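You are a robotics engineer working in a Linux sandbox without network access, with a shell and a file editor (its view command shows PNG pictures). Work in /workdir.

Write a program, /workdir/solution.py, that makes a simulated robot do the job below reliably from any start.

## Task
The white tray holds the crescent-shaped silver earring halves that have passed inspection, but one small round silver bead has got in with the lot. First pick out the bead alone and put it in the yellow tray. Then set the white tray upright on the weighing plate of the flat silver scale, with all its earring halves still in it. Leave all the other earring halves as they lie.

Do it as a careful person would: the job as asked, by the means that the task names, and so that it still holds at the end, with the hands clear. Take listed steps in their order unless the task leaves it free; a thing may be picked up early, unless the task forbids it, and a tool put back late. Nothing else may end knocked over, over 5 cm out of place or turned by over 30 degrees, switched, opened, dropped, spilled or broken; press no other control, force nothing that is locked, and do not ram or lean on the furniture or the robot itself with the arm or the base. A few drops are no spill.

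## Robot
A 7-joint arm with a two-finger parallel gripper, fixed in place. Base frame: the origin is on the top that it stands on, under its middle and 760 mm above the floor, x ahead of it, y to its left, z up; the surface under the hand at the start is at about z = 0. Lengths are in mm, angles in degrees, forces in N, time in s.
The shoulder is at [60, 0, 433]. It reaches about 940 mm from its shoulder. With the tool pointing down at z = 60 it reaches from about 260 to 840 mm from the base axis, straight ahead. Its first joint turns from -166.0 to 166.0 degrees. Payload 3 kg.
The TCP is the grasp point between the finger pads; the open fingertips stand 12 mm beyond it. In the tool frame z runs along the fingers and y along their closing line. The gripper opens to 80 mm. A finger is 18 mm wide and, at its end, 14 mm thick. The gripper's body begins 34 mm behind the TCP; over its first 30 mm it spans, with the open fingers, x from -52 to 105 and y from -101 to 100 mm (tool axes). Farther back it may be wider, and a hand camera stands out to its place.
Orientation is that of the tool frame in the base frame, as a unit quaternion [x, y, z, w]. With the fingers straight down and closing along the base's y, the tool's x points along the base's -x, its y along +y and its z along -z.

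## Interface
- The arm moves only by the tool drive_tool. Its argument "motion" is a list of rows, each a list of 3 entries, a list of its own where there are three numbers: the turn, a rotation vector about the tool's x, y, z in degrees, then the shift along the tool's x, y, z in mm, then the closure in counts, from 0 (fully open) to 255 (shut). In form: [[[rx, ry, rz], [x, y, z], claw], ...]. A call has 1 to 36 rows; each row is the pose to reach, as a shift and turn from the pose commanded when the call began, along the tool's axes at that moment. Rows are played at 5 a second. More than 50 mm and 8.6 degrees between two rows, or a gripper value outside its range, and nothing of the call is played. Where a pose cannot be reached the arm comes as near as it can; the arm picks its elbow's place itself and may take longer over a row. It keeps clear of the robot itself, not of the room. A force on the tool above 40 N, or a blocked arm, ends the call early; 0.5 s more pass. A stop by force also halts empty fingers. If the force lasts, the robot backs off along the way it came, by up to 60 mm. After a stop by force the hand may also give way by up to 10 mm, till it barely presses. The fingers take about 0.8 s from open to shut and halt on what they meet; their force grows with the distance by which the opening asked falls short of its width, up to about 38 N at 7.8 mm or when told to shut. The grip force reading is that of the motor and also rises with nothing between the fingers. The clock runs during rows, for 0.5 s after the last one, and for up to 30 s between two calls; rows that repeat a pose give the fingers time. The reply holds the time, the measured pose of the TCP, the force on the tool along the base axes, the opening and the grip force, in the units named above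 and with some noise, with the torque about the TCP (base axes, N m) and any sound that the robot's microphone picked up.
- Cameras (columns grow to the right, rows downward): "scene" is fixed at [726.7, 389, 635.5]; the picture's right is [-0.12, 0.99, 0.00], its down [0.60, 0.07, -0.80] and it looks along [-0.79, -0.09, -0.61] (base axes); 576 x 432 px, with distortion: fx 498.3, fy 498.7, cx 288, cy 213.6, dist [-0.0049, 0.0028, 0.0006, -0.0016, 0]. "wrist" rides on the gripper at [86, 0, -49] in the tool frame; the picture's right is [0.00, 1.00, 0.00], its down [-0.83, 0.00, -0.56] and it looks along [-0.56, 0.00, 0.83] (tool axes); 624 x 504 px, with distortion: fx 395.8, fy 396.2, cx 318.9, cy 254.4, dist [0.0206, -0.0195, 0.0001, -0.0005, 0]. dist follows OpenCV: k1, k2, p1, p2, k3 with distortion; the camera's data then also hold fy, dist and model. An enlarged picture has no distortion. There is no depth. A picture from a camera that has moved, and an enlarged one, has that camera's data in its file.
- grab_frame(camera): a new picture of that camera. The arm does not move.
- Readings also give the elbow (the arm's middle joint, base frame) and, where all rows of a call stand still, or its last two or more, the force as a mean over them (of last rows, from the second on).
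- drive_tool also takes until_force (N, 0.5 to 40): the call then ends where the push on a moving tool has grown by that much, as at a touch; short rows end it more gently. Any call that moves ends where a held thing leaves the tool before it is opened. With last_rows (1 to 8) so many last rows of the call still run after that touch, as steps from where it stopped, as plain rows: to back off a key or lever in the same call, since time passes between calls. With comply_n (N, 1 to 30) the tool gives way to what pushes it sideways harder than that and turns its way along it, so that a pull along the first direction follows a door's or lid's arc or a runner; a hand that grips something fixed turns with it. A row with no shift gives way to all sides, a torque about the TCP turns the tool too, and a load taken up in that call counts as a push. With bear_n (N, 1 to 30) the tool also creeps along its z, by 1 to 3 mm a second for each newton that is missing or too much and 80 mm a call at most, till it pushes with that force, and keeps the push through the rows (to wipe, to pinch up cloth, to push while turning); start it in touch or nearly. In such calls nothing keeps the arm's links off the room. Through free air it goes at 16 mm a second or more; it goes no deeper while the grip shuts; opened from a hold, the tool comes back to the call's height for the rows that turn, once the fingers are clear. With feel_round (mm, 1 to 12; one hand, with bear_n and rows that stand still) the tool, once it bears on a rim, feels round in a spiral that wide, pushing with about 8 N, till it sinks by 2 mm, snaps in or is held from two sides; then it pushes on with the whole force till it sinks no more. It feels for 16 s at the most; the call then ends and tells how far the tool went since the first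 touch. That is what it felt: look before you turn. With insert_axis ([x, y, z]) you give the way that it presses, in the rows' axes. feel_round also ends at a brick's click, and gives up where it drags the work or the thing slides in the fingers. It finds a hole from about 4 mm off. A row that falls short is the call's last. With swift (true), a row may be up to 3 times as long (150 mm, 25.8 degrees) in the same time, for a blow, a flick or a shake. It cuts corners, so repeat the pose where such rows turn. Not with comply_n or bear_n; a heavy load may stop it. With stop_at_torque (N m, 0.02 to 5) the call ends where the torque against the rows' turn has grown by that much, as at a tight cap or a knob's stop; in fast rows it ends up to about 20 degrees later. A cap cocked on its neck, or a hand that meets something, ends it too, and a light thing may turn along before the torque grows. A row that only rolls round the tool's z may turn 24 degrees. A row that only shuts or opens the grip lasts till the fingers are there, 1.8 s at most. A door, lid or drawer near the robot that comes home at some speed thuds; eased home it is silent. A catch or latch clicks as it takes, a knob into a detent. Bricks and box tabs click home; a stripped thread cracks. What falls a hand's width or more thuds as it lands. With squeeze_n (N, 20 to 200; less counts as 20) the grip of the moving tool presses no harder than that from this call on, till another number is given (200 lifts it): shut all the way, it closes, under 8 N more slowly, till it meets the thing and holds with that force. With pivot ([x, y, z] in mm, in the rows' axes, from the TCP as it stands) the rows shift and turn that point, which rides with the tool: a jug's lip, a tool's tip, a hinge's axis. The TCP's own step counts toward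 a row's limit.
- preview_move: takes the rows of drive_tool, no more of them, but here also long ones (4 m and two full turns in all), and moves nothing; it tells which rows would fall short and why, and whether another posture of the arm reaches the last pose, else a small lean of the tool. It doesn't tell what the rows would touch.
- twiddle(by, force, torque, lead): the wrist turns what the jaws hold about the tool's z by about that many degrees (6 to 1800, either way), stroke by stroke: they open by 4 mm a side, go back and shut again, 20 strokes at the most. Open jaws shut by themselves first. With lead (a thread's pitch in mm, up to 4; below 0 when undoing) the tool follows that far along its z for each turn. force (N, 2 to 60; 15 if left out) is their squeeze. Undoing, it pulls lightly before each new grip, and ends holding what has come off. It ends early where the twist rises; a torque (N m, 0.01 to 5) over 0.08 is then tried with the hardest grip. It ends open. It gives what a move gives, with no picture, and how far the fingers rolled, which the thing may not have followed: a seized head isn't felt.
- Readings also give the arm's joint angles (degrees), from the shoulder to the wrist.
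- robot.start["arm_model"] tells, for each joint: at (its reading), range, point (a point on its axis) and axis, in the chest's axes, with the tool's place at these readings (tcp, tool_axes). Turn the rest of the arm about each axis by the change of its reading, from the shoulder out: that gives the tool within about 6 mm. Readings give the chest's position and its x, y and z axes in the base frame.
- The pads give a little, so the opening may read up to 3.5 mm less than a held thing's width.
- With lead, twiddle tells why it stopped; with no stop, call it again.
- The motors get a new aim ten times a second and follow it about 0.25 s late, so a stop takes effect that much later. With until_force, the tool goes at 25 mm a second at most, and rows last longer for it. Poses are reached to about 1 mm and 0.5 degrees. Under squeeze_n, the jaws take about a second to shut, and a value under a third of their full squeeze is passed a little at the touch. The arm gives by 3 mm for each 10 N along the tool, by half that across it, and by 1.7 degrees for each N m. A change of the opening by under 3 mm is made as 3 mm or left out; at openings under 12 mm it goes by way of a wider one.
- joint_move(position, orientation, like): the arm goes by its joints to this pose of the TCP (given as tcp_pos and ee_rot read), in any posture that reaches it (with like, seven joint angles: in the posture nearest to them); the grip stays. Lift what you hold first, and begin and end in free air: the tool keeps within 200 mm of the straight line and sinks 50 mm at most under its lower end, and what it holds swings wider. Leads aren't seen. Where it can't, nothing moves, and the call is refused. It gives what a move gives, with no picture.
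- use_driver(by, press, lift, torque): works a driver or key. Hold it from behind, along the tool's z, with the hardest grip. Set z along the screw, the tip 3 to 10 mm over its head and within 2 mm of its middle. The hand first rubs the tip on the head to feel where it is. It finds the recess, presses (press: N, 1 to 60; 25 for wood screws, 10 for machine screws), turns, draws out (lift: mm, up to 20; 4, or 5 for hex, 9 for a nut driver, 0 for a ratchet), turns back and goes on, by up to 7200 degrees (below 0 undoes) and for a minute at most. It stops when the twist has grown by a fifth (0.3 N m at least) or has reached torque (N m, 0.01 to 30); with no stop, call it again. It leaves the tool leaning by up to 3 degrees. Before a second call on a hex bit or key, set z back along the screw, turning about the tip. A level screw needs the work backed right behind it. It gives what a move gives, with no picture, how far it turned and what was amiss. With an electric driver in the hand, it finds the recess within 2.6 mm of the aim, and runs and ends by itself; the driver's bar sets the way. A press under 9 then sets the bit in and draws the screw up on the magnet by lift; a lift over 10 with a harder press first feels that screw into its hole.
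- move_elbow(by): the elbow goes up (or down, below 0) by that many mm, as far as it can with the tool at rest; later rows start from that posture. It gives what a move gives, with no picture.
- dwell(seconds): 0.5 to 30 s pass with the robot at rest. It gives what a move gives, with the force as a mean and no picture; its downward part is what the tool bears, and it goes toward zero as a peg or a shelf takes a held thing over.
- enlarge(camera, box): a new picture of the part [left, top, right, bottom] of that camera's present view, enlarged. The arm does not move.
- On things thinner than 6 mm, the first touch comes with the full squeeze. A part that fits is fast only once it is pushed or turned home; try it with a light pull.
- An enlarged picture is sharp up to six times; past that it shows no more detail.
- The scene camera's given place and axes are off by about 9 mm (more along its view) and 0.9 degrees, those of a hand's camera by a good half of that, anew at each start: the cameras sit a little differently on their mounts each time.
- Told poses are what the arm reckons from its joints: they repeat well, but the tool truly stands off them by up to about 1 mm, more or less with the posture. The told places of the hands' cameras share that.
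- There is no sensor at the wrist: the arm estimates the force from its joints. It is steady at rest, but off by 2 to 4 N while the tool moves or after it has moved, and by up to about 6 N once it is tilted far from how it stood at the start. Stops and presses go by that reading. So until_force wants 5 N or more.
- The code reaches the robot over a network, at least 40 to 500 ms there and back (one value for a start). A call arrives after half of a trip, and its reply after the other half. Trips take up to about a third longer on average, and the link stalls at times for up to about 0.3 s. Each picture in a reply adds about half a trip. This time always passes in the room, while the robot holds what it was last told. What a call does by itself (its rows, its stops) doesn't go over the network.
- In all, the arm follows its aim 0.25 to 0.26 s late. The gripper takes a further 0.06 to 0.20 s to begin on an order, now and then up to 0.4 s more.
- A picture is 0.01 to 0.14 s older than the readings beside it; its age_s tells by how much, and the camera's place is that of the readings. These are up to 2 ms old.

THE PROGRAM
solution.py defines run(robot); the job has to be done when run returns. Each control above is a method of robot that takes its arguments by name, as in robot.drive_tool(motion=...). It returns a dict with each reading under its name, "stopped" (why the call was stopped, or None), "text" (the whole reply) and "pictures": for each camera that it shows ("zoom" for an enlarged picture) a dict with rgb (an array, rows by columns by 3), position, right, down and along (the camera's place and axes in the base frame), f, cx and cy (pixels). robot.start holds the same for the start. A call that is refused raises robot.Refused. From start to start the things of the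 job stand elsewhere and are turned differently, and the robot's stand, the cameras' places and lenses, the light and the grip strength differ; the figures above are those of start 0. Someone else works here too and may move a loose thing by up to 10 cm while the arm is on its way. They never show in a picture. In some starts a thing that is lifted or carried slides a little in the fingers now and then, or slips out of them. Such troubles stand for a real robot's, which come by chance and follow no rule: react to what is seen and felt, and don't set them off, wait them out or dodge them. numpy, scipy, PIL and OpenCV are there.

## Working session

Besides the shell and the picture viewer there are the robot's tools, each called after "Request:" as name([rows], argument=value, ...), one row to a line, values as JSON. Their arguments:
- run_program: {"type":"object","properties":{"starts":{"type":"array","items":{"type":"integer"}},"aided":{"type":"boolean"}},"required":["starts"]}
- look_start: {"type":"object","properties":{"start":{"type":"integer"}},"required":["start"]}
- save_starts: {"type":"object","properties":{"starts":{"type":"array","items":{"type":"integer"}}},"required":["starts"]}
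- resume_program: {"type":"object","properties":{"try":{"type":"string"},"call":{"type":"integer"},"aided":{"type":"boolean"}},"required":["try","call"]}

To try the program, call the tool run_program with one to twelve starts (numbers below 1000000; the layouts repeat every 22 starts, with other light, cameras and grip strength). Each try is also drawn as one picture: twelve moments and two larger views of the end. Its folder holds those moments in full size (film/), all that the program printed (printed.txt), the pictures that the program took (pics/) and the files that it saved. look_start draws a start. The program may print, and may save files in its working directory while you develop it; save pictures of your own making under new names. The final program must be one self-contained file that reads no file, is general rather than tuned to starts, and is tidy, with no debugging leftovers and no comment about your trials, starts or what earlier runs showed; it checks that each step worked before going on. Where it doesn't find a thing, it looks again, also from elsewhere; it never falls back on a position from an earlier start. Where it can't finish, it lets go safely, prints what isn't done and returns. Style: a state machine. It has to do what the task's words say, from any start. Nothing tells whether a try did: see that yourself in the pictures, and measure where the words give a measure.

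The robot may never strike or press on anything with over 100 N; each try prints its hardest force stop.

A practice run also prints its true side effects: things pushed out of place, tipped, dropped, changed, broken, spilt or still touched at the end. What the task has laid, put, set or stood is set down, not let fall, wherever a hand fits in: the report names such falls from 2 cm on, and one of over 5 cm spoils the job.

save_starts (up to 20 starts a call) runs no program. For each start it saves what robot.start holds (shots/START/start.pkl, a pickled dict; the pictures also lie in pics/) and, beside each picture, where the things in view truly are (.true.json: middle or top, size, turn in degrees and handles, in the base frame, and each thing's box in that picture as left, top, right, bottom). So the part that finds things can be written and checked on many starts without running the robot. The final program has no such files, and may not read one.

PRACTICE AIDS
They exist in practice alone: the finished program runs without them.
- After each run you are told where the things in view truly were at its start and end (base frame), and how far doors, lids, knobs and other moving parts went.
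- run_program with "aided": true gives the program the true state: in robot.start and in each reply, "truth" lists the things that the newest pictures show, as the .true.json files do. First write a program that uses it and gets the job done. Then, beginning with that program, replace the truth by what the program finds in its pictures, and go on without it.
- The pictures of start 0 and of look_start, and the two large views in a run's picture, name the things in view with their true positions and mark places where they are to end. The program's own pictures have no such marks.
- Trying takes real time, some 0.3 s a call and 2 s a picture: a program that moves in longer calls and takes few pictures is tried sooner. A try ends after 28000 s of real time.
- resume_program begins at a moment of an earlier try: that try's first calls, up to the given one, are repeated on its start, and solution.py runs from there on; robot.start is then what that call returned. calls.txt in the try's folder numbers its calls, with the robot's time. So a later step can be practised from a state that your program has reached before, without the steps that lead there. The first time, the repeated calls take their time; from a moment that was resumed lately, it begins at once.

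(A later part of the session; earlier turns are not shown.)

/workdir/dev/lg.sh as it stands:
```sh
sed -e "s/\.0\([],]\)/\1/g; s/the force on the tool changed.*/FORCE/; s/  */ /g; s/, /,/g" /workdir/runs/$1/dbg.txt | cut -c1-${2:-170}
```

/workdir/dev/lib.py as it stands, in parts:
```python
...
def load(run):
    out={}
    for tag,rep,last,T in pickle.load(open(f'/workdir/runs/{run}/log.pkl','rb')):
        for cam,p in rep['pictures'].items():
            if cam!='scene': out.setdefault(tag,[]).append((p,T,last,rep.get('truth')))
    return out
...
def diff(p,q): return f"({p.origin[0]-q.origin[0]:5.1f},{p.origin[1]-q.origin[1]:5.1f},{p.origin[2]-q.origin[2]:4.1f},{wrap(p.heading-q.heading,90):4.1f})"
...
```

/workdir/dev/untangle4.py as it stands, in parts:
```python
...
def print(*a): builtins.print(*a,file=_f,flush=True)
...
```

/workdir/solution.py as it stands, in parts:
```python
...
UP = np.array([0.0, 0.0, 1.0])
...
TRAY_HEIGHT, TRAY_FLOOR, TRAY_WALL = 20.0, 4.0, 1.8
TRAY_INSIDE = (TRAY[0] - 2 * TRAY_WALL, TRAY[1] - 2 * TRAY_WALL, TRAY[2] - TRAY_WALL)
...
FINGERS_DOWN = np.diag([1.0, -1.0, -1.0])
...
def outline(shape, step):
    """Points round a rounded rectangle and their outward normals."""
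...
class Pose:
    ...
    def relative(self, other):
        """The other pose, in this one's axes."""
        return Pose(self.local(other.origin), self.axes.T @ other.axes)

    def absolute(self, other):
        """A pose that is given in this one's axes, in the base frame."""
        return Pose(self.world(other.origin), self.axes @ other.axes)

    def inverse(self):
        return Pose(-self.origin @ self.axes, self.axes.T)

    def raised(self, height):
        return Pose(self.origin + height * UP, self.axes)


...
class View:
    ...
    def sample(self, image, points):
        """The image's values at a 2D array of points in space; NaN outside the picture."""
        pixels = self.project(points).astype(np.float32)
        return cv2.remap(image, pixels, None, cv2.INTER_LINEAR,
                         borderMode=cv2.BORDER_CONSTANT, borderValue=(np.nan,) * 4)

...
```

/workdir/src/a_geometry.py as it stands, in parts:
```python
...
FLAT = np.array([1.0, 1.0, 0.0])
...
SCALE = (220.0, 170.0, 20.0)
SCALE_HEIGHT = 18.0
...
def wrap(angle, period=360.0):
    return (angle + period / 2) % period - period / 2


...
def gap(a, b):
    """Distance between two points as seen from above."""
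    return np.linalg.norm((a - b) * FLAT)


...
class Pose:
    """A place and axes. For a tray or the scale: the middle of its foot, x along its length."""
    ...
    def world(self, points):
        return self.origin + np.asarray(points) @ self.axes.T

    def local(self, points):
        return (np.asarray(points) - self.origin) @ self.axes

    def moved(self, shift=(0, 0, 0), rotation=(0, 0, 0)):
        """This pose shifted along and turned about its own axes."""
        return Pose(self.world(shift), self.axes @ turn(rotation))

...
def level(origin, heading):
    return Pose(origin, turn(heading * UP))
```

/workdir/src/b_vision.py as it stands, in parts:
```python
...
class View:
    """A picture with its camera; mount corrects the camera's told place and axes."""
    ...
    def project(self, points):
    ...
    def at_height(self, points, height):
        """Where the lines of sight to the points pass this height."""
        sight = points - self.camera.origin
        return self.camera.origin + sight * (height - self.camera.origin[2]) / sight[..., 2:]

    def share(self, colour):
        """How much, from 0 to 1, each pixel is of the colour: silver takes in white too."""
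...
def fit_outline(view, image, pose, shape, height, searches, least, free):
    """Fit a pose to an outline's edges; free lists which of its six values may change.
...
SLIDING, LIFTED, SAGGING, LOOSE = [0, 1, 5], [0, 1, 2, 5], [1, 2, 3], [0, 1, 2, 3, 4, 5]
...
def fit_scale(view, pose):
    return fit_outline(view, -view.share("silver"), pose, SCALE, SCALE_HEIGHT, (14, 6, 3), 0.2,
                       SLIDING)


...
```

```bash
cd /workdir && cat dev/carry.py | head -50; head -30 runs/020_start3/ev.txt | cut -c1-200; echo; head -20 runs/018_start10/ev.txt | cut -c1-200; ls runs/020_start3/pics | head -12
```

```text
import builtins
_f=open('dbg.txt','w');_g=open('ev.txt','w')
def print(*a): builtins.print(*a,file=_f,flush=True)
def ev(*a): builtins.print(*a,file=_g,flush=True)
def run(robot):
    a=Arm(robot)
    def get(n):
        T=a.truth[n];c=np.array(T.get('centre',T.get('top')),float);h=T['yaw']
        if abs(wrap(h-azim(c)+30))>90:h+=180
        return c*[1,1,0],h
    def halves():
        c,h=get('good parts tray');r=a.log[-1][1]
        return sorted((int(round((t['centre']-c)@unit(h))),int(round((t['centre']-c)@unit(h+90))),int(wrap(t['yaw']-h)),int(t['tilt']>90)) for t in r['truth'] if 'set-aside' in t['name'])
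    def play(way,**kw):
        p0,R0=a.p,a.R
        m=[[Rot.from_matrix(R0.T@down(h)).as_rotvec(degrees=True).tolist(),(R0.T@(q-p0)).tolist(),a.claw] for q,h in way]
        rep=a.note(robot.drive_tool(motion=m,**kw),'m');print(rep['time_s'],'play',rep['tcp_pos'],rep['contact_force'],rep['width'],rep['stopped']);return rep
    c,h=get('good parts tray');u=unit(azim(c));c0,h0=c,h
    a.go(a.p*[1,1,0]+Z*max(300,a.p[2]),a.heading)
    a.go(SH+u*350+Z*200,h,22,arc=True);a.go(c+u*10+Z*100,h);a.shot('t');ev(halves())
    b=np.array(a.truth['silver bead']['centre'],float)*[1,1,0]
    a.go(b+Z*48,h);a.go(b+Z*17.2,h,step=5,until_force=9);a.grip(0,squeeze_n=20);a.go(b+Z*44,h,step=8)
    y,hy=get('bent parts tray');a.go(y+Z*44,azim(y)-5,step=20);a.go(y+Z*17.5,a.heading,step=8);a.grip(14);a.go(y+Z*60,a.heading)
    a.shot('t','scene');s,hs=get('bench scale pan');hs=h0+wrap(hs-h0+90)%180-90-90
    for k in range(ROUNDS):
        c,h=get('good parts tray');T=a.truth['good parts tray']
        if T['tilt']>3: ev('tilted',T);break
        z0=T['centre'][2]-10;z0=18 if z0>9 else 0
        c1,h1,z1=(s,hs,18) if z0==0 else (c0,h0,0)
        arm=lambda h:SIDE*unit(h+90)*39
        g=c+arm(h)
        a.go(g+Z*(50+z0),h,12);a.go(g+Z*(17.5+z0),h,12,step=5,until_force=9);a.grip(0,squeeze_n=20)
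        zt=a.p[2]-z0
        S=[0,0,.06,.2,.38,.56,.7,.8,.88,.94,.98,1,1,1,1,1,1]
        H=[0,0,0,.03,.11,.205,.3,.395,.49,.585,.68,.775,.87,.95,1,1,1]
        ZZ=[9,20,26,27,26,23,21,20.5,20.5,20.5,20.5,20.5,20.5,20.5,20.5,19,18.3]
        if z0: S=[1-x for x in S[::-1]][1:]+[1];H=[1-x for x in H[::-1]][1:]+[1];ZZ=ZZ[::-1][1:]+[0.5]
        way=[(c+(c1-c)*t+arm(h+wrap(h1-h)*w)+Z*(zt+z),h+wrap(h1-h)*w) for t,w,z in zip(S,H,ZZ)]
        rep=play(way);a.shot('t');T=a.truth['good parts tray'];o=f"{T['centre'][2]-10-a.p[2]+zt:.0f}/{T['tilt']} Fz{rep['contact_force'][2]}"
        if rep['stopped']: o+=' '+rep['stopped'][:50]
        a.grip(12);a.go(a.p*[1,1,0]+Z*75,a.heading);c,h=get('good parts tray');a.go(c+unit(azim(c))*10+Z*115,h);a.shot('t')
        ev('up  ' if z0==0 else 'back',o,halves());a.log=a.log[-1:]
[(-41, 11, 67, 0), (-38, -13, -3, 0), (-27, 30, 147, 0), (32, 25, -143, 0)]
mount -0/0 [(-41, 10, 67, 0), (-38, -13, -3, 0), (-27, 31, 147, 0), (32, 25, -143, 0)]
0/1 0/1 0/0 -2/0 -2/0 [(-40, 10, 67, 0), (-38, -14, -3, 0), (-27, 30, 147, 0), (33, 24, -143, 0)]
-1/1 0/0 0/1 -1/0 -3/0 [(-40, 10, 68, 0), (-39, -14, -3, 0), (-26, 31, 147, 0), (32, 24, -144, 0)]
0/1 -1/0 0/0 0/0 0/0 [(-41, 9, 68, 0), (-38, -14, -2, 0), (-25, 30, 147, 0), (33, 24, -144, 0)]
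0/0 -0/1 0/0 -3/0 -3/0 [(-41, 9, 68, 0), (-39, -13, -2, 0), (-27, 30, 148, 0), (32, 24, -144, 0)]
0/0 -0/0 0/0 0/0 1/0 [(-40, 9, 68, 0), (-37, -14, -3, 0), (-25, 30, 147, 0), (34, 23, -144, 0)]
0/0 -0/0 -3/0 -3/0 -3/0 [(-40, 9, 69, 0), (-38, -14, -2, 0), (-26, 29, 148, 0), (33, 24, -144, 0)]
0/0 -3/0 -3/0 -3/0 -2/0 [(-41, 9, 68, 0), (-40, -14, -1, 0), (-27, 28, 143, 0), (32, 23, -145, 0)]
-0/0 -2/0 -2/1 -2/0 -2/0 [(-41, 9, 68, 0), (-40, -14, -1, 0), (-26, 27, 144, 0), (33, 23, -145, 0)]
-0/1 -0/1 -1/1 0/1 0/1 [(-41, 9, 68, 0), (-39, -13, -1, 0), (-27, 28, 144, 0), (32, 23, -145, 0)]
-0/0 0/1 -3/0 -3/0 -3/0 [(-41, 9, 67, 0), (-39, -13, -2, 0), (-26, 27, 143, 0), (33, 23, -146, 0)]
0/0 0/0 -0/0 -0/0 -0/1 [(-41, 9, 67, 0), (-39, -13, -1, 0), (-27, 28, 143, 0), (33, 23, -146, 0)]
0/0 0/0 0/0 -0/0 0/0 [(-41, 9, 68, 0), (-40, -14, -1, 0), (-26, 27, 144, 0), (33, 23, -145, 0)]
0/0 -1/0 1/0 -2/0 -2/0 [(-41, 9, 68, 0), (-39, -13, -1, 0), (-26, 27, 143, 0), (33, 23, -145, 0)]
0/0 0/0 -0/1 0/0 0/0 [(-41, 8, 67, 0), (-39, -15, -1, 0), (-27, 27, 143, 0), (32, 22, -145, 0)]
0/1 0/0 0/0 -1/0 -0/1 [(-40, 9, 68, 0), (-39, -15, -1, 0), (-26, 27, 144, 0), (33, 23, -145, 0)]

[(-40, 10, 67, 0), (-38, -14, -3, 0), (-27, 31, 147, 0), (33, 24, -143, 0)]
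up   -3/0 Fz5.7 [(-41, 10, 67, 0), (-38, -14, -3, 0), (-27, 31, 147, 0), (33, 25, -143, 0)]
back -3/0 Fz9.2 [(-40, 10, 67, 0), (-38, -14, -3, 0), (-27, 31, 147, 0), (33, 24, -143, 0)]
up   -10/0 Fz22.1 [(-44, 14, 63, 0), (-41, -11, -3, 0), (-37, 31, 123, 0), (32, 34, -129, 0)]
back -6/0 Fz10.7 [(-44, 14, 62, 0), (-41, -10, -4, 0), (-37, 31, 122, 0), (33, 34, -129, 0)]
up   0/0 Fz-0.5 [(-44, 14, 63, 0), (-40, -11, -3, 0), (-36, 30, 123, 0), (33, 34, -129, 0)]
back -3/0 Fz4.5 [(-44, 14, 63, 0), (-40, -11, -3, 0), (-36, 31, 123, 0), (34, 34, -129, 0)]
up   -2/0 Fz4.1 [(-44, 14, 63, 0), (-40, -10, -3, 0), (-36, 30, 123, 0), (33, 35, -128, 0)]
back -2/0 Fz12.8 [(-44, 13, 62, 0), (-40, -11, -4, 0), (-36, 30, 123, 0), (34, 33, -129, 0)]
up   -1/0 Fz-0.2 [(-44, 14, 62, 0), (-41, -11, -4, 0), (-36, 30, 123, 0), (33, 34, -129, 0)]
back -2/0 Fz2.8 [(-43, 14, 62, 0), (-40, -11, -4, 0), (-35, 30, 123, 0), (34, 33, -130, 0)]
up   0/0 Fz-0.4 [(-44, 14, 62, 0), (-41, -11, -5, 0), (-36, 30, 122, 0), (34, 33, -130, 0)]
back -3/0 Fz14.2 [(-43, 12, 62, 0), (-41, -11, -4, 0), (-35, 29, 123, 0), (34, 33, -129, 0)]
up   -3/8 Fz0.0 stopped in row 8: the held thing left the tool; th [(-44, 18, -15, 0), (-44, 27, 59, 0), (-32, 29, 112, 0), (33, 32, -131, 0)]
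tilted {'name': 'good parts tray', 'centre': [392.0, 180.0, 26.0], 'size': [110.0, 80.0, 20.0], 'yaw': 26.0, 'tilt': 17, 'foot_top_z': [0.0, 53.0]}
000_scene.json
000_scene.png
000_wrist.json
000_wrist.png
005_wrist.json
005_wrist.png
016_scene.json
016_scene.png
023_wrist.json
023_wrist.png
029_wrist.json
029_wrist.png
```

```bash
cd /workdir && sh dev/lg.sh 030_start3 130 | grep -A1 -E "^ ?(55.7|62.5) drive"| cut -c1-60; cat > dev/lib2.py <<'E'
import pickle,json,glob,time,sys,re
exec(''.join(open(f).read() for f in sorted(glob.glob('/workdir/src/[a-e]_*.py'))))
W,Y,S='good parts tray','bent parts tray','bench scale'
def mount_of(run):
    m=re.search(r'fit_mount \(\[(.*?)\]',open(f'/workdir/runs/{run}/dbg.txt').read());return np.array(eval(m.group(1)),float)
def pics(run):
    m=mount_of(run);out={}
    for tag,rep,last,T in pickle.load(open(f'/workdir/runs/{run}/log.pkl','rb')):
        for cam,p in rep['pictures'].items():
            if cam!='scene' and tag!='start': out[int(tag)]=(View(p,m),T,Pose(last['tcp_pos'],Rotation.from_quat(last['ee_rot']).as_matrix()),last,cam)
    return out
def draw(view,items,name=None):
    im=np.ascontiguousarray(view.rgb[...,::-1].astype(np.uint8))
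    for pts,col in items:
        for u,v in view.project(pts).reshape(-1,2): cv2.circle(im,(int(round(u*8)),int(round(v*8))),8,col,-1,cv2.LINE_AA,3)
    if name: cv2.imwrite(name,im)
    return im
E
python3 - <<'E'
exec(open('/workdir/dev/lib2.py').read())
P=pics('030_start3');ims=[]
for k,(v,T,h,l,c) in P.items():
    if abs(l['time_s']-55.7)<.1:
        s=level(np.array(T[S]['centre'])*FLAT,T[S]['yaw']+90);a,p,rays=fit_scale(v,s);print(k,a)
        pts=v.at_height(v.camera.world(rays),18)
        ims=[draw(v,[(pts,(0,0,255))]),cv2.cvtColor(np.uint8(v.share('silver')*255),8),cv2.cvtColor(np.uint8(v.share('mat')*255),8)]
cv2.imwrite('/tmp/a.png',np.hstack(ims))
E
```

```text
 55.7 drive 12 [583.6,52.6,309.7] -10 [-21,7,27,131,-4,44,-1
 55.7 pic 20 W [269,177,10] 48.0 0 B [411,321,9]
--
 62.5 drive 10 [587.1,106.7,289] 7 [-19,11,30,129,-8,42,-169
 62.5 pic 22 W [269,177,10] 48.0 0 B [411,321,9]
20 0.644927536231884
```

View /tmp/a.png

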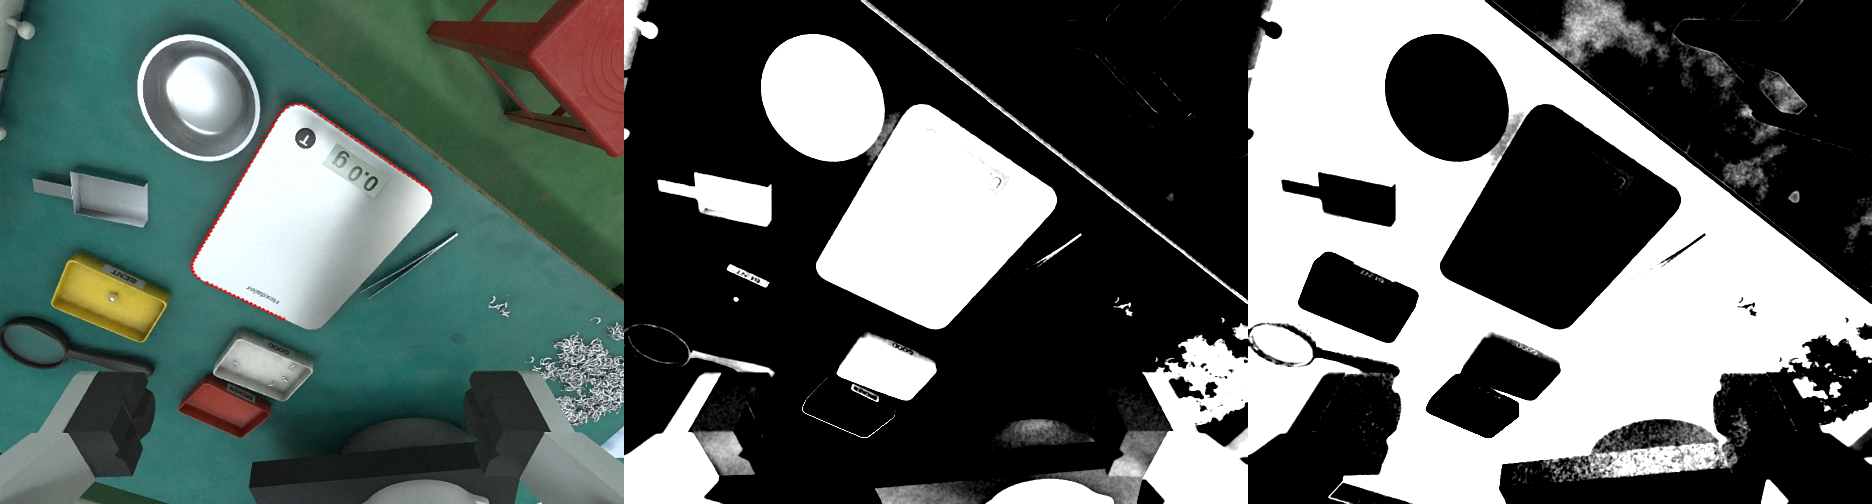

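```bash
cd /workdir && cat dev/hover.py | tail -22; python3 - <<'E'
exec(open('/workdir/dev/lib2.py').read())
for run in '029_start2 029_start4 030_start0 030_start3 030_start4 030_start5'.split():
    P=pics(run)
    for k,(v,T,h,l,c) in P.items():
        if c=='wrist' and h.origin[2]>250 and S in T and gap(h.origin,np.array(T[S]['centre']))<190 and k>8:
            s=level(np.array(T[S]['centre'])*FLAT,T[S]['yaw']+90);o=[]
            for se in((14,6,3),(14,6),(14,8),(14,6,6)):
                a,p,rays=fit_outline(v,-v.share('silver'),s.moved([5,-5,0],[0,0,3]),SCALE,SCALE_HEIGHT,se,0.2,SLIDING);o.append(f'{a:.2f} {np.round(s.local(p.origin)[:2],1)} {wrap(p.heading-s.heading):.1f}')
            print(run,k,' | '.join(o))
import pickle;print(pickle.load(open('/workdir/dev/mounts.pkl','rb')).keys(), pickle.load(open('/workdir/dev/mounts.pkl','rb'))['006_start3'],mount_of('030_start3'))
E
```

```text
    y,hy=get('bent parts tray');a.go(y+Z*44,azim(y)-5,step=20);a.go(y+Z*17.5,a.heading,step=8);a.grip(14);a.go(y+Z*60,a.heading)
    a.shot('t','scene');s,hs=get('bench scale pan');hs=h0+wrap(hs-h0+90)%180-90-90
    def state():
        a.shot('t');T=a.truth['good parts tray'];return f"{T['centre'][2]-10-a.p[2]+zt:.0f}/{T['tilt']}"
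    for k in range(ROUNDS):
        c,h=get('good parts tray');T=a.truth['good parts tray']
        if T['tilt']>3: ev('tilted',T);break
        z0=T['centre'][2]-10;z0=18 if z0>9 else 0
        arm=lambda h:SIDE*unit(h+90)*39
        g=c+arm(h)
        a.go(g+Z*(50+z0),h,12);a.go(g+Z*(17.5+z0),h,12,step=5,until_force=9);a.grip(0,squeeze_n=20)
        zt=a.p[2]-z0;o=[]
        if z0==0:
            a.go(g+Z*(zt+23),h,step=10);a.go(s+arm(hs+45)+Z*(zt+21),hs+45,step=30);o.append('mount '+state())
        else:
            a.go(g+Z*(zt+18+CL),h,step=10);o.append(state())
            for q,hh in ((s+unit(hs)*-25,hs+60),(s+unit(hs)*20,hs),(s+unit(hs)*-25,hs+60),(s,hs+10)):
                rep=a.go(q+arm(hh)+Z*(zt+18+CL),hh,step=25);o.append(state())
                if rep['stopped']: o.append(rep['stopped'][:40]);break
        a.go(a.p*[1,1,0]+Z*(zt+16),a.heading,step=2,until_force=7)
        a.grip(12);a.go(a.p*[1,1,0]+Z*75,a.heading);c,h=get('good parts tray');a.go(c+unit(azim(c))*10+Z*115,h);a.shot('t')
        ev(' '.join(o),halves());a.log=a.log[-1:]
029_start2 17 0.96 [-1.2 -0.8] 0.0 | 1.00 [-1.2 -0.9] -0.0 | 1.00 [-1.2 -1. ] -0.0 | 1.00 [-1.2 -0.9] -0.0
029_start2 25 0.93 [-0.9 -1.1] -0.0 | 1.00 [-0.9 -1.2] -0.1 | 1.00 [-0.9 -1.3] -0.1 | 1.00 [-0.9 -1.2] -0.1
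029_start4 17 0.96 [ 0.  -0.8] -0.1 | 1.00 [-0.  -0.8] -0.2 | 1.00 [-0.  -0.8] -0.3 | 1.00 [-0.  -0.8] -0.2
029_start4 37 0.93 [ 0.1 -0.6] -0.5 | 1.00 [ 0.1 -0.7] -0.6 | 1.00 [ 0.1 -0.7] -0.6 | 1.00 [ 0.1 -0.7] -0.6
030_start0 17 0.89 [-0.2 -0.1] -0.1 | 0.93 [-0.3 -0.1] -0.1 | 0.94 [-0.3 -0.1] -0.1 | 0.93 [-0.3 -0.1] -0.1
030_start0 26 0.91 [0.3 0.1] -0.2 | 0.92 [0.2 0.1] -0.2 | 0.92 [0.2 0.1] -0.2 | 0.92 [0.2 0.1] -0.2
030_start3 20 0.64 [0.9 0.6] 0.2 | 0.96 [ 0.5 -0.1] 0.3 | 1.00 [ 0.5 -0.4] 0.2 | 0.97 [ 0.5 -0.1] 0.3
030_start3 22 0.75 [0.4 0.3] 0.2 | 0.99 [ 0.4 -0.2] 0.3 | 1.00 [ 0.3 -0.3] 0.2 | 0.99 [ 0.3 -0.2] 0.3
030_start4 17 0.95 [ 0. -1.] -0.1 | 0.99 [-0. -1.] -0.2 | 0.99 [-0.  -1.1] -0.2 | 0.99 [-0. -1.] -0.2
030_start4 26 0.62 [1.1 0.6] -0.2 | 0.66 [1.  0.5] -0.1 | 0.66 [1.  0.5] -0.1 | 0.66 [1.  0.5] -0.1
030_start4 29 0.89 [ 0.3 -1. ] -0.1 | 0.91 [ 0.3 -1. ] -0.2 | 0.91 [ 0.3 -1. ] -0.2 | 0.91 [ 0.3 -1. ] -0.2
030_start4 47 0.91 [ 0.2 -0.8] 0.0 | 1.00 [ 0.2 -0.9] -0.1 | 1.00 [ 0.2 -0.9] -0.1 | 1.00 [ 0.2 -0.9] -0.1
030_start5 17 0.83 [-0.8 -0.2] -0.1 | 0.97 [-0.7 -0.2] -0.0 | 0.97 [-0.7 -0.2] 0.0 | 0.97 [-0.7 -0.2] -0.0
030_start5 26 0.80 [-1.  -0.6] 0.0 | 0.97 [-1.1 -0.4] 0.0 | 0.98 [-1.1 -0.4] 0.0 | 0.97 [-1.1 -0.4] 0.0
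dict_keys(['005_start0', '005_start4', '005_start5', '006_start1', '006_start2', '006_start3', '006_start6', '006_start7', '006_start8', '006_start9', '006_start10', '006_start11', '006_start12', '006_start26']) [ 3.38095190e+00  4.10981968e+00 -1.62236958e+00  1.95101989e-01
 -3.65090106e-03 -2.14429656e-02] [ 2.8  4.8 -1.5  0.3  0.1 -0.1]
```

```bash
cd /workdir && grep -n "^SIDE\|^CL\|^ROUNDS\|SIDE=" runs/020_start3/solution.py | head; cat > dev/t_sink.py <<'E'
exec(open('/workdir/dev/lib2.py').read())
def rim_marks(view, hand, load):
    """The shading's steps across that part of a held tray's rim which the fingers leave in view."""
    points, normals = outline(TRAY_INSIDE, 2.0)
    band = (points + TRAY_HEIGHT * UP)[:, None] + normals[:, None] * np.arange(-3, 4, 0.25)[:, None]
    return band
def sinking(ref, now, load, steps=np.arange(-3, 13, 0.5)):
    (v0,h0),(v1,h1)=ref,now
    points, normals = outline(TRAY_INSIDE, 1.0)
    keep=load.world(points)[:,0]>25
    band = (points + TRAY_HEIGHT * UP)[keep,None] + normals[keep,None] * np.arange(-3, 4, 0.25)[:, None]
    def marks(v,tray):
        m=np.nan_to_num(np.diff(cv2.blur(v.sample(cv2.GaussianBlur(v.shade,(0,0),1),tray.world(band)),(1,5)),axis=1))
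        m=np.tanh(m/0.03)
        return m/(np.linalg.norm(m)+1e-9)
    r=marks(v0,h0.absolute(load))
    sc=np.array([(r*marks(v1,h1.absolute(load).raised(-s))).sum() for s in steps])
    b=sc.argmax();second=sc[abs(steps-steps[b])>2].max()
    return steps[b],sc[b],second
if __name__=='__main__':
  for run,ks in (('030_start4',(21,22,23)),('030_start4',(42,43,44)),('030_start3',(26,27,28)),('030_start5',(21,22,23)),('030_start0',(21,22,23))):
    P=pics(run);v,T,h,l,c=P[ks[0]];w=T[W]
    tray=level(np.array(w['centre'])-10*UP,w['yaw'])
    if w['tilt']>3: tray=Pose(h.world([0,0,17.5]),h.axes@FINGERS_DOWN).moved([0,39.1*np.sign(h.local(w['centre'])[1])*-1,0])
    load=h.relative(tray)
    print(run,l['width'],[ (np.round(sinking((v,h),(P[k][0],P[k][2]),load),2).tolist(), round(P[k][2].origin[2]-P[k][1][W]['centre'][2]+10-load.origin[2],1)) for k in ks[1:]])
  from PIL import Image
  M=pickle.load(open('/workdir/dev/mounts.pkl','rb'))
  for st in (3,6,10):
    d=f'/workdir/runs/020_start{st}';L=[]
    for f in sorted(glob.glob(d+'/pics/*_wrist.json')):
        j=json.load(open(f))
        if 80<j['position'][2]<95:
            j['rgb']=np.array(Image.open(f[:-4]+'png').convert('RGB'));v=View(j,M[f'006_start{st}'])
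            cam=Pose([86,0,-49],np.column_stack([[0,1,0],[-.829,0,-.559],[-.559,0,.829]]));L.append((v,v.told.absolute(cam.inverse())))
    tr=[[int(x) for x in re.findall(r'(-?\d+)/\d',ln)] for ln in open(d+'/ev.txt')][1:]
    i=0
    for t in tr:
        G=L[i:i+len(t)];i+=len(t)
        if len(t)<5 or len(G)<5: continue
        load=Pose([0,39.1,17.5],FINGERS_DOWN)
        print(st,[-(x-t[0]) for x in t[1:]],[np.round(sinking(G[0],g,load),2).tolist() for g in G[1:]])
E
python3 dev/t_sink.py
```

```text
76:ROUNDS=16;SIDE=1;CL=2.5
030_start4 2.4 [([-3.0, 0.0, 0.0], np.float64(-0.4)), ([-3.0, 0.0, 0.0], np.float64(0.7))]
030_start4 2.4 [([-3.0, 0.0, 0.0], np.float64(-0.5)), ([-3.0, 0.0, 0.0], np.float64(-0.6))]
030_start3 2.4 [([-3.0, 0.0, 0.0], np.float64(0.2)), ([-3.0, 0.0, 0.0], np.float64(1.5))]
030_start5 2.4 [([-3.0, 0.0, 0.0], np.float64(1.5)), ([-3.0, 0.0, 0.0], np.float64(2.3))]
030_start0 2.4 [([-3.0, 0.0, 0.0], np.float64(-0.3)), ([-3.0, 0.0, 0.0], np.float64(-0.3))]
3 [0, 0, 2, 2] [[-3.0, 0.0, 0.0], [-3.0, 0.0, 0.0], [-3.0, 0.0, 0.0], [-3.0, 0.0, 0.0]]
3 [-1, -1, 0, 2] [[-3.0, 0.0, 0.0], [-3.0, 0.0, 0.0], [-3.0, 0.0, 0.0], [-3.0, 0.0, 0.0]]
3 [1, 0, 0, 0] [[-3.0, 0.0, 0.0], [-3.0, 0.0, 0.0], [-3.0, 0.0, 0.0], [-3.0, 0.0, 0.0]]
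3 [0, 0, 3, 3] [[-3.0, 0.0, 0.0], [-3.0, 0.0, 0.0], [-3.0, 0.0, 0.0], [-3.0, 0.0, 0.0]]
3 [0, 0, 0, -1] [[-3.0, 0.0, 0.0], [-3.0, 0.0, 0.0], [-3.0, 0.0, 0.0], [-3.0, 0.0, 0.0]]
3 [0, 3, 3, 3] [[-3.0, 0.0, 0.0], [-3.0, 0.0, 0.0], [-3.0, 0.0, 0.0], [-3.0, 0.0, 0.0]]
3 [3, 3, 3, 2] [[-3.0, 0.0, 0.0], [-3.0, 0.0, 0.0], [-3.0, 0.0, 0.0], [-3.0, 0.0, 0.0]]
3 [2, 2, 2, 2] [[-3.0, 0.0, 0.0], [-3.0, 0.0, 0.0], [-3.0, 0.0, 0.0], [-3.0, 0.0, 0.0]]
3 [0, 1, 0, 0] [[-3.0, 0.0, 0.0], [-3.0, 0.0, 0.0], [-3.0, 0.0, 0.0], [-3.0, 0.0, 0.0]]
3 [0, 3, 3, 3] [[-3.0, 0.0, 0.0], [-3.0, 0.0, 0.0], [-3.0, 0.0, 0.0], [-3.0, 0.0, 0.0]]
3 [0, 0, 0, 0] [[-3.0, 0.0, 0.0], [-3.0, 0.0, 0.0], [-3.0, 0.0, 0.0], [-3.0, 0.0, 0.0]]
3 [0, 0, 0, 0] [[-3.0, 0.0, 0.0], [-3.0, 0.0, 0.0], [-3.0, 0.0, 0.0], [-3.0, 0.0, 0.0]]
3 [1, -1, 2, 2] [[-3.0, 0.0, 0.0], [-3.0, 0.0, 0.0], [-3.0, 0.0, 0.0], [-3.0, 0.0, 0.0]]
3 [0, 0, 0, 0] [[-3.0, 0.0, 0.0], [-3.0, 0.0, 0.0], [-3.0, 0.0, 0.0], [-3.0, 0.0, 0.0]]
3 [0, 0, 1, 0] [[-3.0, 0.0, 0.0], [-3.0, 0.0, 0.0], [-3.0, 0.0, 0.0], [-3.0, 0.0, 0.0]]
6 [0, 1, 1, 3] [[-3.0, 0.0, 0.0], [-3.0, 0.0, 0.0], [-3.0, 0.0, 0.0], [-3.0, 0.0, 0.0]]
6 [0, 3, 3, 3] [[-3.0, 0.0, 0.0], [-3.0, 0.0, 0.0], [-3.0, 0.0, 0.0], [-3.0, 0.0, 0.0]]
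6 [0, 0, 1, 1] [[-3.0, 0.0, 0.0], [-3.0, 0.0, 0.0], [-3.0, 0.0, 0.0], [-3.0, 0.0, 0.0]]
6 [3, 2, 3, 2] [[-3.0, 0.0, 0.0], [-3.0, 0.0, 0.0], [-3.0, 0.0, 0.0], [-3.0, 0.0, 0.0]]
6 [1, -1, 0, 0] [[-3.0, 0.0, 0.0], [-3.0, 0.0, 0.0], [-3.0, 0.0, 0.0], [-3.0, 0.0, 0.0]]
6 [0, 0, 1, 0] [[-3.0, 0.0, 0.0], [-3.0, 0.0, 0.0], [-3.0, 0.0, 0.0], [-3.0, 0.0, 0.0]]
6 [0, 0, 0, 0] [[-3.0, 0.0, 0.0], [-3.0, 0.0, 0.0], [-3.0, 0.0, 0.0], [-3.0, 0.0, 0.0]]
6 [0, 0, 1, 3] [[-3.0, 0.0, 0.0], [-3.0, 0.0, 0.0], [-3.0, 0.0, 0.0], [-3.0, 0.0, 0.0]]
6 [3, 3, 3, 3] [[-3.0, 0.0, 0.0], [-3.0, 0.0, 0.0], [-3.0, 0.0, 0.0], [-3.0, 0.0, 0.0]]
6 [0, 2, 3, 3] [[-3.0, 0.0, 0.0], [-3.0, 0.0, 0.0], [-3.0, 0.0, 0.0], [-3.0, 0.0, 0.0]]
6 [3, 3, 3, 3] [[-3.0, 0.0, 0.0], [-3.0, 0.0, 0.0], [-3.0, 0.0, 0.0], [-3.0, 0.0, 0.0]]
6 [3, 2, 3, 3] [[-3.0, 0.0, 0.0], [-3.0, 0.0, 0.0], [-3.0, 0.0, 0.0], [-3.0, 0.0, 0.0]]
6 [3, 2, 3, 3] [[-3.0, 0.0, 0.0], [-3.0, 0.0, 0.0], [-3.0, 0.0, 0.0], [-3.0, 0.0, 0.0]]
6 [0, 0, 3, 3] [[-3.0, 0.0, 0.0], [-3.0, 0.0, 0.0], [-3.0, 0.0, 0.0], [-3.0, 0.0, 0.0]]
6 [-1, 1, 1, 2] [[-3.0, 0.0, 0.0], [-3.0, 0.0, 0.0], [-3.0, 0.0, 0.0], [-3.0, 0.0, 0.0]]
10 [0, 0, 0, 0] [[-3.0, 0.0, 0.0], [-3.0, 0.0, 0.0], [-3.0, 0.0, 0.0], [-3.0, 0.0, 0.0]]
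10 [0, 2, 2, 2] [[-3.0, 0.0, 0.0], [-3.0, 0.0, 0.0], [-3.0, 0.0, 0.0], [-3.0, 0.0, 0.0]]
10 [0, 0, 0, 0] [[-3.0, 0.0, 0.0], [-3.0, 0.0, 0.0], [-3.0, 0.0, 0.0], [-3.0, 0.0, 0.0]]
10 [1, 2, 2, 1] [[-3.0, 0.0, 0.0], [-3.0, 0.0, 0.0], [-3.0, 0.0, 0.0], [-3.0, 0.0, 0.0]]
10 [0, 0, 0, 0] [[-3.0, 0.0, 0.0], [-3.0, 0.0, 0.0], [-3.0, 0.0, 0.0], [-3.0, 0.0, 0.0]]
10 [0, 0, 0, 0] [[-3.0, 0.0, 0.0], [-3.0, 0.0, 0.0], [-3.0, 0.0, 0.0], [-3.0, 0.0, 0.0]]
10 [3, 3, 3, 3] [[-3.0, 0.0, 0.0], [-3.0, 0.0, 0.0], [-3.0, 0.0, 0.0], [-3.0, 0.0, 0.0]]
10 [3, 3, 3, 3] [[-3.0, 0.0, 0.0], [-3.0, 0.0, 0.0], [-3.0, 0.0, 0.0], [-3.0, 0.0, 0.0]]
10 [1, 4, 4, 4] [[-3.0, 0.0, 0.0], [-3.0, 0.0, 0.0], [-3.0, 0.0, 0.0], [-3.0, 0.0, 0.0]]
10 [-1, 3, 3, 3] [[-3.0, 0.0, 0.0], [-3.0, 0.0, 0.0], [-3.0, 0.0, 0.0], [-3.0, 0.0, 0.0]]
10 [3, 3, 3, 3] [[-3.0, 0.0, 0.0], [-3.0, 0.0, 0.0], [-3.0, 0.0, 0.0], [-3.0, 0.0, 0.0]]
10 [1, 2, 2, 2] [[-3.0, 0.0, 0.0], [-3.0, 0.0, 0.0], [-3.0, 0.0, 0.0], [-3.0, 0.0, 0.0]]
10 [0, 0, 0, 0] [[-3.0, 0.0, 0.0], [-3.0, 0.0, 0.0], [-3.0, 0.0, 0.0], [-3.0, 0.0, 0.0]]
10 [0, 0, 0, 0] [[-3.0, 0.0, 0.0], [-3.0, 0.0, 0.0], [-3.0, 0.0, 0.0], [-3.0, 0.0, 0.0]]
10 [0, 0, 0, 1] [[-3.0, 0.0, 0.0], [-3.0, 0.0, 0.0], [-3.0, 0.0, 0.0], [-3.0, 0.0, 0.0]]
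```

```bash
cd /workdir && python3 - <<'E'
s=open('dev/t_sink.py').read()
s=s.replace("m=np.nan_to_num(np.diff(cv2.blur(v.sample(cv2.GaussianBlur(v.shade,(0,0),1),tray.world(band)),(1,5)),axis=1))","m=cv2.blur(np.nan_to_num(np.diff(v.sample(cv2.GaussianBlur(v.shade,(0,0),1),tray.world(band)),axis=1)),(1,5))")
s=s.replace("print(st,[-(x-t[0]) for x in t[1:]],[np.round(sinking(G[0],g,load),2).tolist() for g in G[1:]])","R.extend([(st,-(x-t[0]),*sinking(G[0],g,load)) for x,g in zip(t[1:],G[1:])])")
s=s.replace("  from PIL","  R=[]\n  from PIL")
s+='''  R=np.array(R)
  for st in (3,6,10):
    r=R[R[:,0]==st];print(st,len(r),'err',np.percentile(r[:,2]-r[:,1],[0,10,50,90,100]),'score',np.round(np.percentile(r[:,3],[0,10,50]),2),'margin',np.round(np.percentile(r[:,3]-r[:,4],[0,10,50]),2),Counter(r[:,2].tolist()))
'''
open('dev/t_sink.py','w').write(s)
E
python3 dev/t_sink.py
```

```text
030_start4 2.4 [([0.0, 0.85, 0.47], np.float64(-0.4)), ([-0.5, 0.91, 0.42], np.float64(0.7))]
030_start4 2.4 [([0.0, 0.87, 0.38], np.float64(-0.5)), ([0.0, 0.84, 0.37], np.float64(-0.6))]
030_start3 2.4 [([0.0, 0.93, 0.47], np.float64(0.2)), ([-0.5, 0.97, 0.49], np.float64(1.5))]
030_start5 2.4 [([1.5, 0.84, 0.51], np.float64(1.5)), ([2.5, 0.84, 0.51], np.float64(2.3))]
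030_start0 2.4 [([1.5, 0.91, 0.44], np.float64(-0.3)), ([1.0, 0.74, 0.41], np.float64(-0.3))]
3 60 err [-6.  -1.   0.   1.7  7.5] score [0.51 0.82 0.88] margin [0.01 0.33 0.46] Counter({0.0: 32, 0.5: 7, 2.5: 4, 5.5: 4, 3.0: 3, 9.5: 2, 1.5: 2, -1.0: 2, 3.5: 1, -3.0: 1, -1.5: 1, 1.0: 1})
6 60 err [-5.  -2.   0.   1.   3.5] score [0.51 0.57 0.86] margin [0.   0.04 0.38] Counter({0.0: 15, 0.5: 12, 2.5: 8, 4.0: 7, 1.0: 4, 1.5: 3, 3.5: 3, -3.0: 3, 3.0: 1, -0.5: 1, 5.0: 1, 6.5: 1, 6.0: 1})
10 60 err [-7.   -4.55  0.    3.55 11.5 ] score [0.29 0.77 0.9 ] margin [0.   0.14 0.25] Counter({0.0: 32, -3.0: 6, 1.5: 4, 3.5: 3, 4.5: 3, -2.5: 3, 6.0: 2, 7.0: 2, 6.5: 2, 12.0: 1, 12.5: 1, 4.0: 1})
```

```bash
cd /workdir && cat > /tmp/v.py <<'E'
__name__='x'
exec(open('/workdir/dev/t_sink.py').read())
from PIL import Image
M=pickle.load(open('/workdir/dev/mounts.pkl','rb'));ims=[]
for st in (3,6,10):
    d=f'/workdir/runs/020_start{st}';L=[];n=0
    for f in sorted(glob.glob(d+'/pics/*_wrist.json')):
        j=json.load(open(f))
        if 80<j['position'][2]<95:
            j['rgb']=np.array(Image.open(f[:-4]+'png').convert('RGB'));v=View(j,M[f'006_start{st}'])
            cam=Pose([86,0,-49],np.column_stack([[0,1,0],[-.829,0,-.559],[-.559,0,.829]]));L.append((v,v.told.absolute(cam.inverse())))
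    tr=[[int(x) for x in re.findall(r'(-?\d+)/\d',ln)] for ln in open(d+'/ev.txt')][1:]
    print(len(L),sum(map(len,tr)))
    i=0
    for t in tr:
        G=L[i:i+len(t)];i+=len(t)
        if len(t)<5 or len(G)<5: continue
        load=Pose([0,39.1,17.5],FINGERS_DOWN)
        for x,g in zip(t[1:],G[1:]):
            s=sinking(G[0],g,load)
            if abs(s[0]+(x-t[0]))>3 and n<2:
                n+=1;a,b=G[0][0].rgb.mean(2),g[0].rgb.mean(2);im=np.uint8(np.dstack([b,b,a]))[150:,230:].copy();cv2.putText(im,f'{st} true {t[0]-x} est {s[0]}',(4,14),0,0.5,(0,255,255),1);ims.append(im);break
while len(ims)%3: ims.append(ims[0]*0)
cv2.imwrite('/tmp/a.png',np.vstack([np.hstack(ims[i:i+3]) for i in range(0,len(ims),3)]))
E
python3 /tmp/v.py
```

```text
76 76
76 76
76 76
```

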